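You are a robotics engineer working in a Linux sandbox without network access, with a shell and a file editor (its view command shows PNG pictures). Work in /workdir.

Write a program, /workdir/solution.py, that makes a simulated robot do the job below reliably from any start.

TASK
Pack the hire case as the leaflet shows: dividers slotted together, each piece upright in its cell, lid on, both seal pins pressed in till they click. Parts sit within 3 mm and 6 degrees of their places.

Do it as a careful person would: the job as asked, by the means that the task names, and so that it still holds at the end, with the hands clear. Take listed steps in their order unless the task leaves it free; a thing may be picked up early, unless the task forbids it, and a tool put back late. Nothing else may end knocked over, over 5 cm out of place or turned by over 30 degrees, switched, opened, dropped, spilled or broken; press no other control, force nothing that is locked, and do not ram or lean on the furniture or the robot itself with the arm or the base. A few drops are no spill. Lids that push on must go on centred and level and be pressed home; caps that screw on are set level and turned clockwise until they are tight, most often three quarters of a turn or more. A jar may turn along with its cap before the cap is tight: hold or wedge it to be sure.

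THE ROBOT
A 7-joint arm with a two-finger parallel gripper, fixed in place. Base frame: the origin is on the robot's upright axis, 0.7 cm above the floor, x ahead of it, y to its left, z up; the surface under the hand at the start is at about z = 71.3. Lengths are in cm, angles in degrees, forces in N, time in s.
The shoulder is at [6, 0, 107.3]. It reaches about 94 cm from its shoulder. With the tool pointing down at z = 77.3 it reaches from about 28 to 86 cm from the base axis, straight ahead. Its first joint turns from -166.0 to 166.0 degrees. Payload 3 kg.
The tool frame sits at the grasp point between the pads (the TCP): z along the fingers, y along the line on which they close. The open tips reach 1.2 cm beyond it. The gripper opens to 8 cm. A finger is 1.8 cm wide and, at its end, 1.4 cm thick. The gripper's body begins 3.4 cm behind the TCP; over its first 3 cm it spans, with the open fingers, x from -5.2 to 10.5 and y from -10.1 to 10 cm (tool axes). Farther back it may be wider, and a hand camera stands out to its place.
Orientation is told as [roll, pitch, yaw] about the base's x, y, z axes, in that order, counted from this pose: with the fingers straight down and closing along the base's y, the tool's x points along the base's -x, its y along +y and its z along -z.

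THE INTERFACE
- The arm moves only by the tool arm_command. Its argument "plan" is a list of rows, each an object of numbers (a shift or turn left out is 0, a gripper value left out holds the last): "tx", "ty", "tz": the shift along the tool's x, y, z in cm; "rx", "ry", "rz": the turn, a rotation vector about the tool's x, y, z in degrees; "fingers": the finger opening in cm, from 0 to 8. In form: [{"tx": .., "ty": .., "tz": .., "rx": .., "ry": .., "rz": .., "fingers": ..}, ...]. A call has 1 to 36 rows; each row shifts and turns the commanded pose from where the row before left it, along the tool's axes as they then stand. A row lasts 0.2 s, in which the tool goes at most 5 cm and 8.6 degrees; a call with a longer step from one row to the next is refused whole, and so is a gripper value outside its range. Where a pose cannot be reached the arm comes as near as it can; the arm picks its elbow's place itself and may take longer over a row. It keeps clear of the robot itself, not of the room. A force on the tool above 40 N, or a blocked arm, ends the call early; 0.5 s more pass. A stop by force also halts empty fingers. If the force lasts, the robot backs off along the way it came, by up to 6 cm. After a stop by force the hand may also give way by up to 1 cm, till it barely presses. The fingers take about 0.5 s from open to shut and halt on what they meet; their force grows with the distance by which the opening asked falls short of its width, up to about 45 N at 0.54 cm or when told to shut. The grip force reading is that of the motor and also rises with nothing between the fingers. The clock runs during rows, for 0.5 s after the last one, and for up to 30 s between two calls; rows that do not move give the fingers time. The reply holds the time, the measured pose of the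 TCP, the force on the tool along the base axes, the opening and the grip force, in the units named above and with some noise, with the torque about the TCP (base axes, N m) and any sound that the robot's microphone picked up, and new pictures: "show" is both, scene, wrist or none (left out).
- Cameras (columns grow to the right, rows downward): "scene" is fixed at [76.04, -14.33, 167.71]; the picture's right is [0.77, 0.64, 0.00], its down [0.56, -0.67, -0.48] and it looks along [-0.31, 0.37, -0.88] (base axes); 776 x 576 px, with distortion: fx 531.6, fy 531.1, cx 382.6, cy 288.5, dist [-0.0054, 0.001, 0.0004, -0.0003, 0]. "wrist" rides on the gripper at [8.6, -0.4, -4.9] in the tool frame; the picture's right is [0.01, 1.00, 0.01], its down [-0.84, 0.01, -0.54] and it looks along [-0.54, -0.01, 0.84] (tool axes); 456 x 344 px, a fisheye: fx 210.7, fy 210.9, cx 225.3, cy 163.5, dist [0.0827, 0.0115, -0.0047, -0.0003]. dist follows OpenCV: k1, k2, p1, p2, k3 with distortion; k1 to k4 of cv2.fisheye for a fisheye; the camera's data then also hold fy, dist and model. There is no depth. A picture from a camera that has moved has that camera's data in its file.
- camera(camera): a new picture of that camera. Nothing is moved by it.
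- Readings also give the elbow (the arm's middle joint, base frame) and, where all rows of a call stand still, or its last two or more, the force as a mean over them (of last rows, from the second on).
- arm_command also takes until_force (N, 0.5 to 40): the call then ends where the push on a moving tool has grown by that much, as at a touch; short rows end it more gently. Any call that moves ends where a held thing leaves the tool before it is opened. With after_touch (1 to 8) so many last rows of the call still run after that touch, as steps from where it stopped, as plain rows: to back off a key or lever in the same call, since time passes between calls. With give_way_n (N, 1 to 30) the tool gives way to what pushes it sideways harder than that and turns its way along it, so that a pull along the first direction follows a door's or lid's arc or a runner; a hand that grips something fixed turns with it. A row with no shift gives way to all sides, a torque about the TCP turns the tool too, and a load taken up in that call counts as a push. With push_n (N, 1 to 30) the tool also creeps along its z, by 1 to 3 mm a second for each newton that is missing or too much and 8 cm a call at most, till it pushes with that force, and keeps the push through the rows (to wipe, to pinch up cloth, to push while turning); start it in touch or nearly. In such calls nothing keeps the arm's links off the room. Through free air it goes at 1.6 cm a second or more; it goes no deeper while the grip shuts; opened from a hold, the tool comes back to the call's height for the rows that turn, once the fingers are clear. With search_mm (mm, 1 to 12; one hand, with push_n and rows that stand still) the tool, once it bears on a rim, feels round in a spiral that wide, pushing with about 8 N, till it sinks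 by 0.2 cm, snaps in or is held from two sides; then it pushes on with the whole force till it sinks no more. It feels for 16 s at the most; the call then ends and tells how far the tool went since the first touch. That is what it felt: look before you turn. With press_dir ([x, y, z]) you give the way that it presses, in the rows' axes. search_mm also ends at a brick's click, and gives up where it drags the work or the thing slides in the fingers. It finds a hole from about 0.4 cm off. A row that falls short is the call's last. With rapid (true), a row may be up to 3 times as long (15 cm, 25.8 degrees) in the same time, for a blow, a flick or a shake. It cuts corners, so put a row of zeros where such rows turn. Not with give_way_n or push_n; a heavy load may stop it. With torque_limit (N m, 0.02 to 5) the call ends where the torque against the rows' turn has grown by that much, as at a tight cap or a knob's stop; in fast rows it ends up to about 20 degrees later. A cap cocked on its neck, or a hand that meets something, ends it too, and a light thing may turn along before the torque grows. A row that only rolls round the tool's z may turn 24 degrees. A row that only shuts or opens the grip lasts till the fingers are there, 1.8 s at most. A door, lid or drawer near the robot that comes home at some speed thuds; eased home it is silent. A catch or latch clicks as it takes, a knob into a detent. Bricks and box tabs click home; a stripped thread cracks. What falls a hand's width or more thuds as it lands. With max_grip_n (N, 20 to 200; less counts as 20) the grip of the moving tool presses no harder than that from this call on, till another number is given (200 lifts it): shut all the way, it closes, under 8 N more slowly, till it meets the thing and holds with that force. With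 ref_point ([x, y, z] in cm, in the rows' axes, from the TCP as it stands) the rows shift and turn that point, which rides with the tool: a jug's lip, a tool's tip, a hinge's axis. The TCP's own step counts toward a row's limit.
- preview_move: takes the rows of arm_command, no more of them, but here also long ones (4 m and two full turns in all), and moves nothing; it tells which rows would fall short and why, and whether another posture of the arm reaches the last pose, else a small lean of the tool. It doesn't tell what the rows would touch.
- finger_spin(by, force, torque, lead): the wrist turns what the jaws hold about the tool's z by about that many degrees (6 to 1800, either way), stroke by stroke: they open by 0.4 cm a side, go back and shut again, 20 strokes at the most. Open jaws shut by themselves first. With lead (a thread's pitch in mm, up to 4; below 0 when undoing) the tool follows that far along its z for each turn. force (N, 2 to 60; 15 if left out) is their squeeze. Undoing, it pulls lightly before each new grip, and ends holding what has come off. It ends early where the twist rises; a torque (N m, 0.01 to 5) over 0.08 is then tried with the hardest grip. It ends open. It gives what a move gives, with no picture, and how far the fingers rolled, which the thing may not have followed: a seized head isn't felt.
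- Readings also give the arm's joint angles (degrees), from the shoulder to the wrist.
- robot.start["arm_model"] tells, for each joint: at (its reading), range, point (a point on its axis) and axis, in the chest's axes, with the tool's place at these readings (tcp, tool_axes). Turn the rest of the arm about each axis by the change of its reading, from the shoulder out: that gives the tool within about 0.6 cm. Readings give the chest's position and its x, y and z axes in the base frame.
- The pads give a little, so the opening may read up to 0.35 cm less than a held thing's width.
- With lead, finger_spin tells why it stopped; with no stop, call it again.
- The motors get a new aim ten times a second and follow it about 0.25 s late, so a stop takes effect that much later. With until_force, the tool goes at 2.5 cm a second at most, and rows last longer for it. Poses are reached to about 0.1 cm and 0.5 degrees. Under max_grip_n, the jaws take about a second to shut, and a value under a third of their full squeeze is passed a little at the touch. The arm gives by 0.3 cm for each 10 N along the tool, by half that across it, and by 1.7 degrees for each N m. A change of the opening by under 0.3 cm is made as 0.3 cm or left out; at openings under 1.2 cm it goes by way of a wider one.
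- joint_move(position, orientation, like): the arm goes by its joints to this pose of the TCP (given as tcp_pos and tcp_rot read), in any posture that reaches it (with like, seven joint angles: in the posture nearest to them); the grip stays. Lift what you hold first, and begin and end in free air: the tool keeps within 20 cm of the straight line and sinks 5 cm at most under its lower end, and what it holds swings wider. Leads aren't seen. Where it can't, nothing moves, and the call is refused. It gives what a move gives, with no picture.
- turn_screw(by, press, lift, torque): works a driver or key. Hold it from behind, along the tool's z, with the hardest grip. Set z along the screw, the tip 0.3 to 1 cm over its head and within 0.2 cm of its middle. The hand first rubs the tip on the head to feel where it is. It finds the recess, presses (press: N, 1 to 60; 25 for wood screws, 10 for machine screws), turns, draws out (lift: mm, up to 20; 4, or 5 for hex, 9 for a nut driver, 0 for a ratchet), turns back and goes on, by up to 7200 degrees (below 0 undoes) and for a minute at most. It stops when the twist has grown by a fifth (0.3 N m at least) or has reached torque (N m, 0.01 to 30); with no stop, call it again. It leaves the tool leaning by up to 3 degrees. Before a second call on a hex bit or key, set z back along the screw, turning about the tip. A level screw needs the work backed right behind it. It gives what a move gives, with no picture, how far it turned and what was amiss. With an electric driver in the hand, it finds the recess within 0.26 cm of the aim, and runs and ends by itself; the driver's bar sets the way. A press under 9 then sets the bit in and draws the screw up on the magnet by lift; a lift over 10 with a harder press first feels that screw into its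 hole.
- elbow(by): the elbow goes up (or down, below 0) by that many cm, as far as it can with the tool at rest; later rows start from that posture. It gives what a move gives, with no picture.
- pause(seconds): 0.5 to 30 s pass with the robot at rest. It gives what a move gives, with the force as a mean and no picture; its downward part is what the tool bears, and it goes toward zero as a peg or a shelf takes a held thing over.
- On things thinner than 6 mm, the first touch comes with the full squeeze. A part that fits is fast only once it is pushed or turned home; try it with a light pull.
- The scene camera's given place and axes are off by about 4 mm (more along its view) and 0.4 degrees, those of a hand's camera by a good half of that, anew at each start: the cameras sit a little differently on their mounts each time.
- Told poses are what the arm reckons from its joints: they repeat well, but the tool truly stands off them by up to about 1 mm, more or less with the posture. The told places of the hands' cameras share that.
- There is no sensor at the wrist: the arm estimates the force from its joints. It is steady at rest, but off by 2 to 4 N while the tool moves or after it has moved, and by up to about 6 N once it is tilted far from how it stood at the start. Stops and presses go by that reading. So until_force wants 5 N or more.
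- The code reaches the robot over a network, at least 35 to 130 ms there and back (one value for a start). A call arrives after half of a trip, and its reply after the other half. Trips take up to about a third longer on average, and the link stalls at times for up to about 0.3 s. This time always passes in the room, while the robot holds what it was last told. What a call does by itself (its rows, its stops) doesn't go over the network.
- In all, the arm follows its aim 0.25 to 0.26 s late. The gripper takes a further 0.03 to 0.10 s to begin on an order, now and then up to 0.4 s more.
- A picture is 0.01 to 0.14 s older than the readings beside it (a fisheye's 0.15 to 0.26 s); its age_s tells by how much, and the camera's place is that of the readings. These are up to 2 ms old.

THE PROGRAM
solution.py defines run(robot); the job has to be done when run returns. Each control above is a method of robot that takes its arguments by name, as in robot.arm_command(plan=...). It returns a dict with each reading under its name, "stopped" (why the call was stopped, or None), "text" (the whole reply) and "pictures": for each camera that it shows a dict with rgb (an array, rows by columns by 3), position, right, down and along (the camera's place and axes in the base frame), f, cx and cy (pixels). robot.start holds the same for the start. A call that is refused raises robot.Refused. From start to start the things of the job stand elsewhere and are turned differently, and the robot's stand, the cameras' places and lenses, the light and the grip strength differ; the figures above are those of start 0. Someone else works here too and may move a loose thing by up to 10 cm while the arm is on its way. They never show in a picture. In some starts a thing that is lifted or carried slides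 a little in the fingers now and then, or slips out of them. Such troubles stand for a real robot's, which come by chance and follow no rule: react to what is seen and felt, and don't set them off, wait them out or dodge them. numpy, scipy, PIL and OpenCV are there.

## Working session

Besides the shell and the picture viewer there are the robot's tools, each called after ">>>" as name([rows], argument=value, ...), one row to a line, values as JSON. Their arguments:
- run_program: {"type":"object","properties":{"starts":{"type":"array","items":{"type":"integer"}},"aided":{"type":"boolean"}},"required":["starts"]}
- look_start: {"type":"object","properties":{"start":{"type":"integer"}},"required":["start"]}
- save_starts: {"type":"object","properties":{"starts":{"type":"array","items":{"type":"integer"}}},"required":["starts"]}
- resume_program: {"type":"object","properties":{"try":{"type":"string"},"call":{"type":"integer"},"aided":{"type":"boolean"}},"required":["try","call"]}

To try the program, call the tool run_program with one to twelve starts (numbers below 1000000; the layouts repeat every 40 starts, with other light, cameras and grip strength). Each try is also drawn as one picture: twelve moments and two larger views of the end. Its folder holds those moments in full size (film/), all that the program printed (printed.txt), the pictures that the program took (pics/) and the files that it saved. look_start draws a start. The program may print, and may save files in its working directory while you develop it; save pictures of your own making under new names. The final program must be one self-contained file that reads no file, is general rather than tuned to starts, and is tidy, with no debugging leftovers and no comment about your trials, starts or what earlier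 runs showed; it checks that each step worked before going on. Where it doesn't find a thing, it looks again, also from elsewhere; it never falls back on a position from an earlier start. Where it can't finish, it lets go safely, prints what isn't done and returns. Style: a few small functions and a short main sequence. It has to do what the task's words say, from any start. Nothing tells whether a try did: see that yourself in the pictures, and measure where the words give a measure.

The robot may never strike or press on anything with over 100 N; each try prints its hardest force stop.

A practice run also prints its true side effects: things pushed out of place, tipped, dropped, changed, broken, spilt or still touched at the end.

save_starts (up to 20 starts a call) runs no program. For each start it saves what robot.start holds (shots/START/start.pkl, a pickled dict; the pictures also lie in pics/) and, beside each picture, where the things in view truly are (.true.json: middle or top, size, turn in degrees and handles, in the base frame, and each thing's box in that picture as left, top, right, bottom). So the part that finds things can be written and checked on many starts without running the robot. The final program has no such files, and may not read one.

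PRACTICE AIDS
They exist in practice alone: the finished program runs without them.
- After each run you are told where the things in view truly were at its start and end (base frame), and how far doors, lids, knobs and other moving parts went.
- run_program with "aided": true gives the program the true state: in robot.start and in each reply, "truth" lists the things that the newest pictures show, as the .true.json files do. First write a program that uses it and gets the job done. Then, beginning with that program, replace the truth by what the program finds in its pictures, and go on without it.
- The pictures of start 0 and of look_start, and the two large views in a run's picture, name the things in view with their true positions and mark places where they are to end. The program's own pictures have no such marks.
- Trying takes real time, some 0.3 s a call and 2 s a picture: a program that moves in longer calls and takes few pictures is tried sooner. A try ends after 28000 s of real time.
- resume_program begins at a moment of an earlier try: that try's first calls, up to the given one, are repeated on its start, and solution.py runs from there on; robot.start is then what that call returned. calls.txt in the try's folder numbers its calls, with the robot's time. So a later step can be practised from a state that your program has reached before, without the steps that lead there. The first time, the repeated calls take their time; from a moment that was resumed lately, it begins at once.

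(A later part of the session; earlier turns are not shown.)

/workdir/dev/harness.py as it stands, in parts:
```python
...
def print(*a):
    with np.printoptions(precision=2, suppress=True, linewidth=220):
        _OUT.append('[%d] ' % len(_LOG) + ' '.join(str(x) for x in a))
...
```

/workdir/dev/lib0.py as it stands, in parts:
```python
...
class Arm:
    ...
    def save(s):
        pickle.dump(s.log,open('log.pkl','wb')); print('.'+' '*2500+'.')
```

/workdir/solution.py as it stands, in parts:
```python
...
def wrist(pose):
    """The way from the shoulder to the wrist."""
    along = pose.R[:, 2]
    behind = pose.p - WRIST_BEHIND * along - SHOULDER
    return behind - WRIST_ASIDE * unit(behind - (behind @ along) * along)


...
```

```bash
cd /workdir; cmp solution.py dev/final_088.py && echo same
cat > /tmp/m89.py <<'E'
import numpy as np
# per start: long dividers (x y turn), short dividers (x y turn), shots, votives, pots (x y)
D={
325:("49.7 49.1 136 45.5 44.8 136","43.4 51.2 46 51.9 42.8 -134 47.7 47.0 46","49.7 53.2 41.2 44.7 54.1 49.2 45.6 40.5","45.5 49.0 49.8 44.8 41.1 53.2 54.1 40.6","50.0 36.3 45.3 57.5 37.0 48.9"),
326:("41.0 39.7 138 36.9 35.1 138","38.9 37.4 48 34.3 41.5 48 43.6 33.3 49","37.1 30.7 32.5 34.8 45.3 40.0 40.6 44.0","41.1 35.3 45.9 31.2 36.6 39.3 32.0 43.5","49.9 35.8 41.7 26.5 27.8 38.9"),
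328:("48.2 54.0 142 44.6 49.5 142","46.4 51.7 52 41.9 55.3 52 50.9 48.2 52","45.1 45.4 52.2 54.4 47.7 58.1 40.4 49.0","48.7 49.9 39.5 57.1 44.1 53.5 53.1 46.4","36.0 52.5 43.1 61.7 56.8 50.9"),
330:("49.0 34.3 138 53.1 38.9 138","51.0 36.6 48 46.5 40.7 48 55.8 32.5 49","44.7 33.9 57.6 39.2 49.2 29.8 52.9 43.3","48.8 38.8 58.0 30.5 53.5 34.5 44.1 42.8","48.3 47.3 53.9 25.7 40.0 38.2"),
331:("33.4 57.2 137 29.2 52.7 137","31.3 54.9 47 26.9 59.1 -133 35.8 50.8 47","37.7 57.2 24.8 52.5 29.3 48.2 33.3 61.5","24.6 61.3 38.1 48.5 33.5 52.8 29.0 57.0","28.9 65.7 33.8 44.0 20.4 56.7"),
332:("62.1 40.6 132 57.6 36.6 132","59.9 38.6 -138 55.9 43.1 42 64.0 34.1 42","57.5 32.2 66.6 40.3 53.4 36.7 62.4 44.8","66.1 31.8 57.9 40.8 62.0 36.3 53.8 45.3","70.6 35.9 61.5 27.7 49.2 41.2"),
333:("44.6 58.7 140 40.9 54.2 140","42.8 56.4 51 38.3 60.2 50 47.3 52.7 51","48.8 59.1 36.7 53.7 41.3 49.9 44.3 62.8","36.1 61.9 49.6 50.8 40.6 58.5 45.1 54.5","53.4 55.4 39.8 66.5 45.8 46.2"),
334:("50.9 27.1 131 55.4 30.9 131","53.2 29.0 41 49.3 33.4 41 57.0 24.6 41","46.9 27.3 55.8 35.0 59.5 30.6 50.7 22.7","51.2 31.1 47.4 35.5 55.2 26.8 58.9 22.2","63.5 26.1 42.9 31.7 51.7 39.5"),
335:("36.9 47.3 138 32.8 42.7 138","34.8 45.0 48 39.5 40.9 48 30.3 49.2 -132","41.3 47.6 36.7 51.7 28.5 42.4 33.0 38.3","41.7 38.8 28.1 51.2 32.7 47.1 37.1 42.9","32.1 55.7 37.5 34.2 45.8 43.5"),
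336:("49.1 31.6 131 53.4 35.4 131","51.3 33.6 -139 47.5 37.9 41 55.1 29.1 41","44.8 31.8 48.8 27.5 57.6 35.2 53.7 39.5","53.1 31.4 45.5 40.1 49.3 35.7 57.0 26.9","61.4 30.7 41.0 36.2 52.5 23.1"),
337:("59.6 44.4 131 55.0 40.4 -49","53.3 47.0 41 61.3 37.8 41 57.3 42.3 41","50.8 40.6 60.0 48.6 54.6 35.9 64.0 44.0","59.4 40.0 63.2 35.5 55.4 44.7 51.4 49.3","58.8 31.3 56.0 53.3 68.1 39.4"),
338:("57.3 -4.1 91 51.5 -4.3 91","54.4 -4.2 -179 54.3 1.7 -179 54.5 -10.0 2","60.1 -1.2 48.4 -1.4 48.5 -7.3 60.4 -7.2","54.3 -1.3 54.5 -13.0 54.1 4.6 54.4 -7.2","48.6 -13.2 60.5 -12.9 60.0 4.7"),
339:("47.8 36.1 140 43.9 31.4 140","45.9 33.8 50 50.5 29.8 50 41.2 37.7 50","44.1 27.1 52.2 36.4 47.4 40.5 39.6 31.0","48.1 31.8 52.9 27.8 38.7 39.7 43.5 35.7","42.7 44.4 56.8 32.6 34.7 35.1"),
340:("45.9 33.5 132 50.2 37.4 132","44.2 39.9 42 52.0 31.1 42 48.0 35.5 42","50.4 41.6 41.7 33.8 45.6 29.3 54.4 37.2","54.0 28.9 50.0 33.4 42.1 42.1 46.1 37.6","49.6 25.0 37.8 38.2 46.5 46.0")}
N=[[3j,-3j],[-6,0,6],[x+y for x in(-3,3) for y in(6j,-6j)],[-9,-3,3,9],[x+y for x in(-9,9) for y in(6j,-6j)]]
for s,rows in D.items():
    A=[np.array(r.split(),float).reshape(-1,3 if i<2 else 2) for i,r in enumerate(rows)]
    P=[a[:,0]+1j*a[:,1] for a in A]; c=P[0].mean(); r=np.exp(1j*np.radians(A[0][0,2]))
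    M=[[min(n,key=lambda q:abs(c+r*q-p)) for p in ps] for n,ps in zip(N,P)]
    m,p=np.concatenate(M),np.concatenate(P); G=np.c_[np.ones(len(m)),m]; k=np.linalg.lstsq(G,p,rcond=None)[0]
    turn=np.abs((np.r_[A[0][:,2],A[1][:,2]]-np.degrees(np.angle(k[1]))+45)%90-45).max()
    print(s,'worst %.2f cm, %.1f deg'%(np.abs(G@k-p).max(),turn),'cells distinct',all(len(set(x))==len(x) for x in M))
E
python3 /tmp/m89.py; python3 - <<'E'
from PIL import Image, ImageDraw
import glob,os
ds=[d for d in sorted(glob.glob('runs/08[89]_start*/')) if '327' not in d and '329' not in d]
W=Image.new('RGB',(6*300,5*270))
for i,d in enumerate(ds):
    f=sorted(glob.glob(d+'film/11_*'))[0]
    ims=[Image.open(f).convert('RGB').crop((210,70,432,270)).resize((300,270),Image.LANCZOS)]
    fs=sorted(glob.glob(d+'pics/*wrist.png'),key=lambda f:int(os.path.basename(f).split('_')[0]))
    ns=[int(os.path.basename(f).split('_')[0]) for f in fs]
    lone=[j for j in range(1,len(ns)-2) if ns[j]-ns[j-1]>8 and 4<ns[j+1]-ns[j]<9]
    ims.append(Image.open(fs[lone[-1]+2]).convert('RGB').crop((60,20,400,326)).resize((300,270),Image.LANCZOS))
    for k,c in enumerate(ims):
        ImageDraw.Draw(c).text((5,5),d[-4:-1],fill=(255,255,0)); j=2*i+k
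        W.paste(c,((j%6)*300,(j//6)*270))
W.save('/tmp/end89.png')
E
```

```text
same
325 worst 0.15 cm, 0.1 deg cells distinct True
326 worst 0.11 cm, 0.6 deg cells distinct True
328 worst 0.12 cm, 0.2 deg cells distinct True
330 worst 0.15 cm, 0.7 deg cells distinct True
331 worst 0.14 cm, 0.4 deg cells distinct True
332 worst 0.14 cm, 0.2 deg cells distinct True
333 worst 0.22 cm, 0.6 deg cells distinct True
334 worst 0.14 cm, 0.2 deg cells distinct True
335 worst 0.13 cm, 0.0 deg cells distinct True
336 worst 0.13 cm, 0.1 deg cells distinct True
337 worst 0.19 cm, 0.2 deg cells distinct True
338 worst 0.19 cm, 0.8 deg cells distinct True
339 worst 0.13 cm, 0.1 deg cells distinct True
340 worst 0.10 cm, 0.1 deg cells distinct True
```

View /tmp/end89.png

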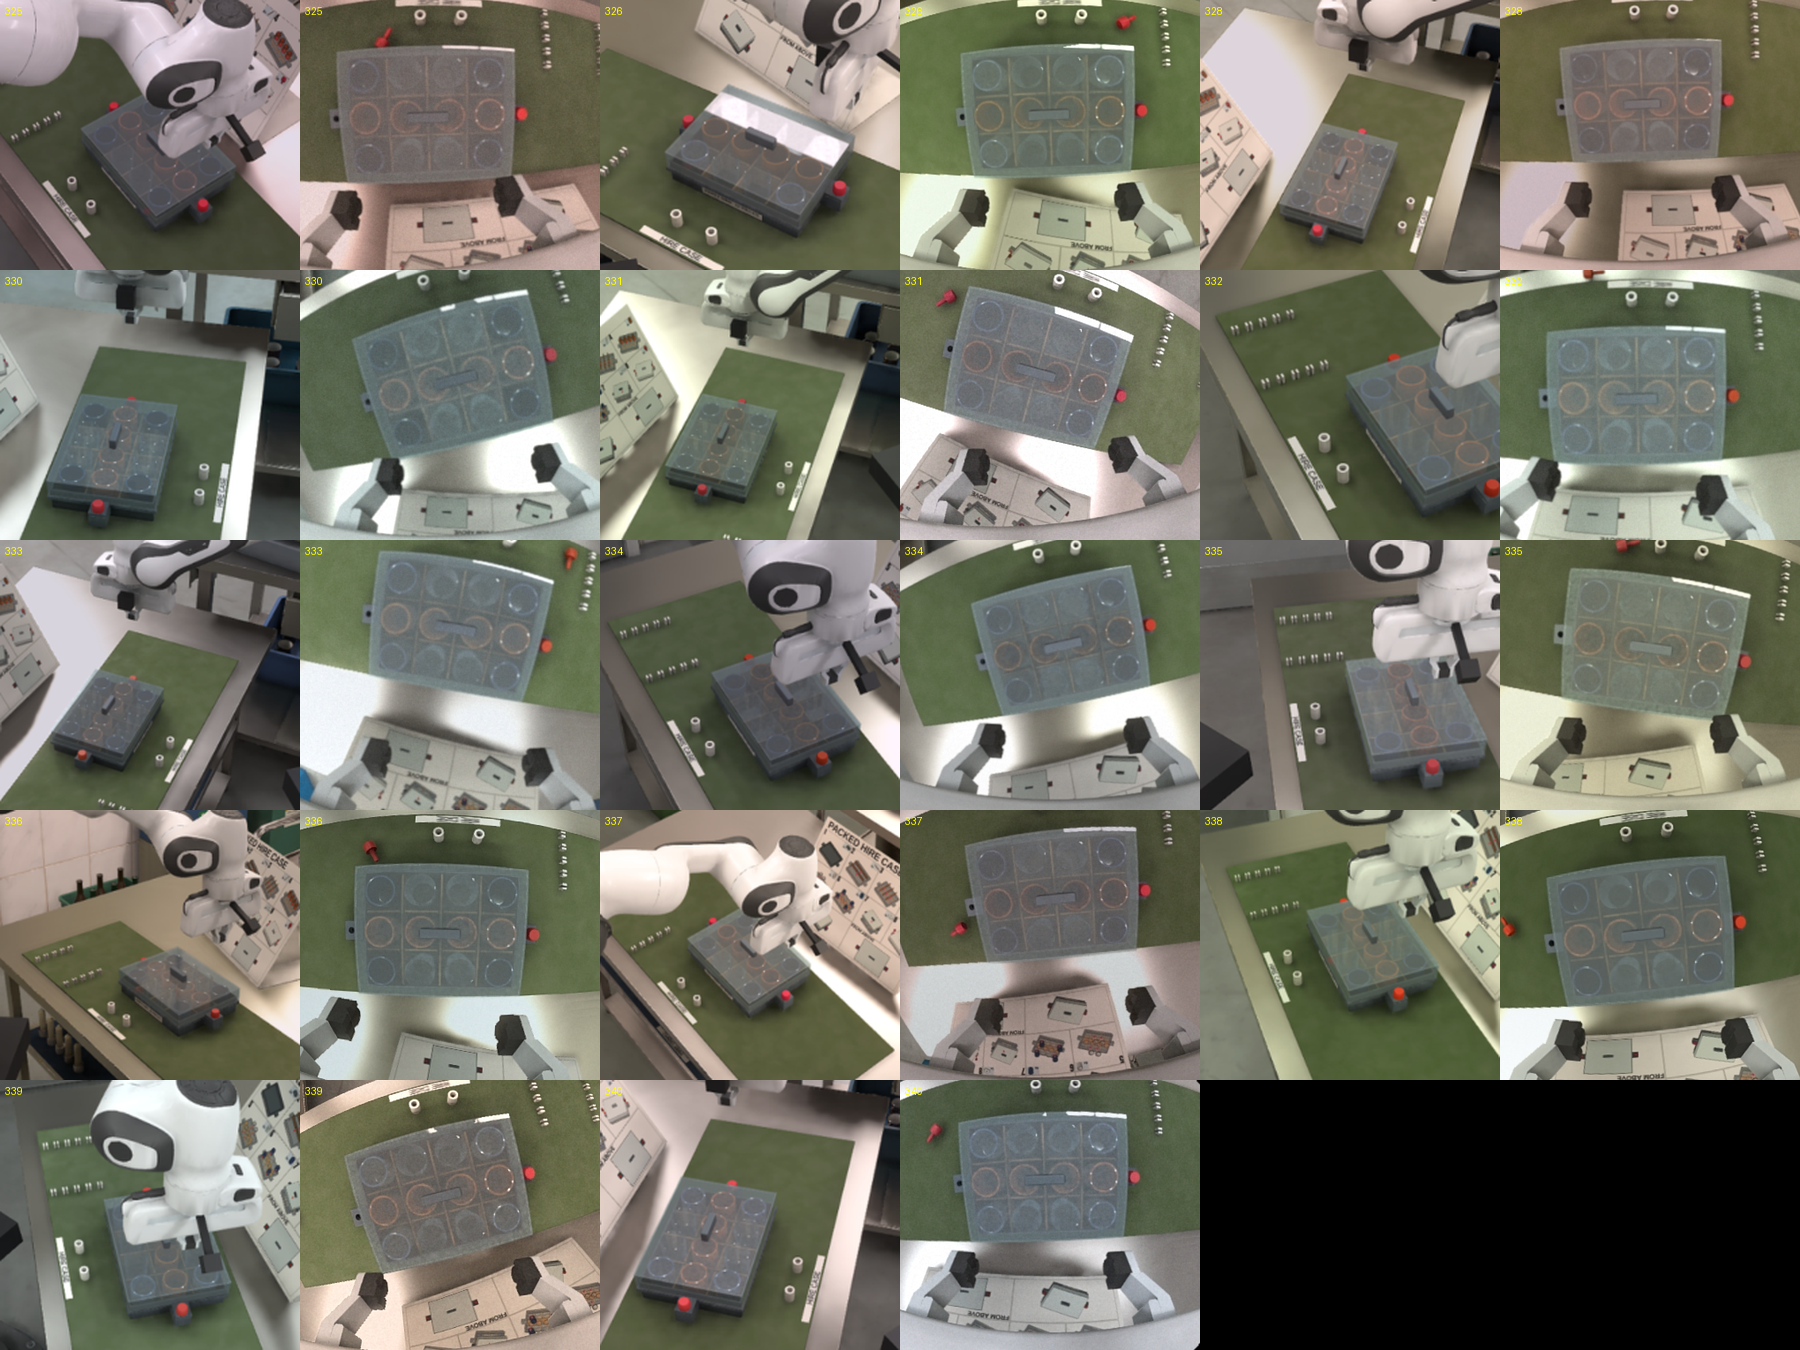

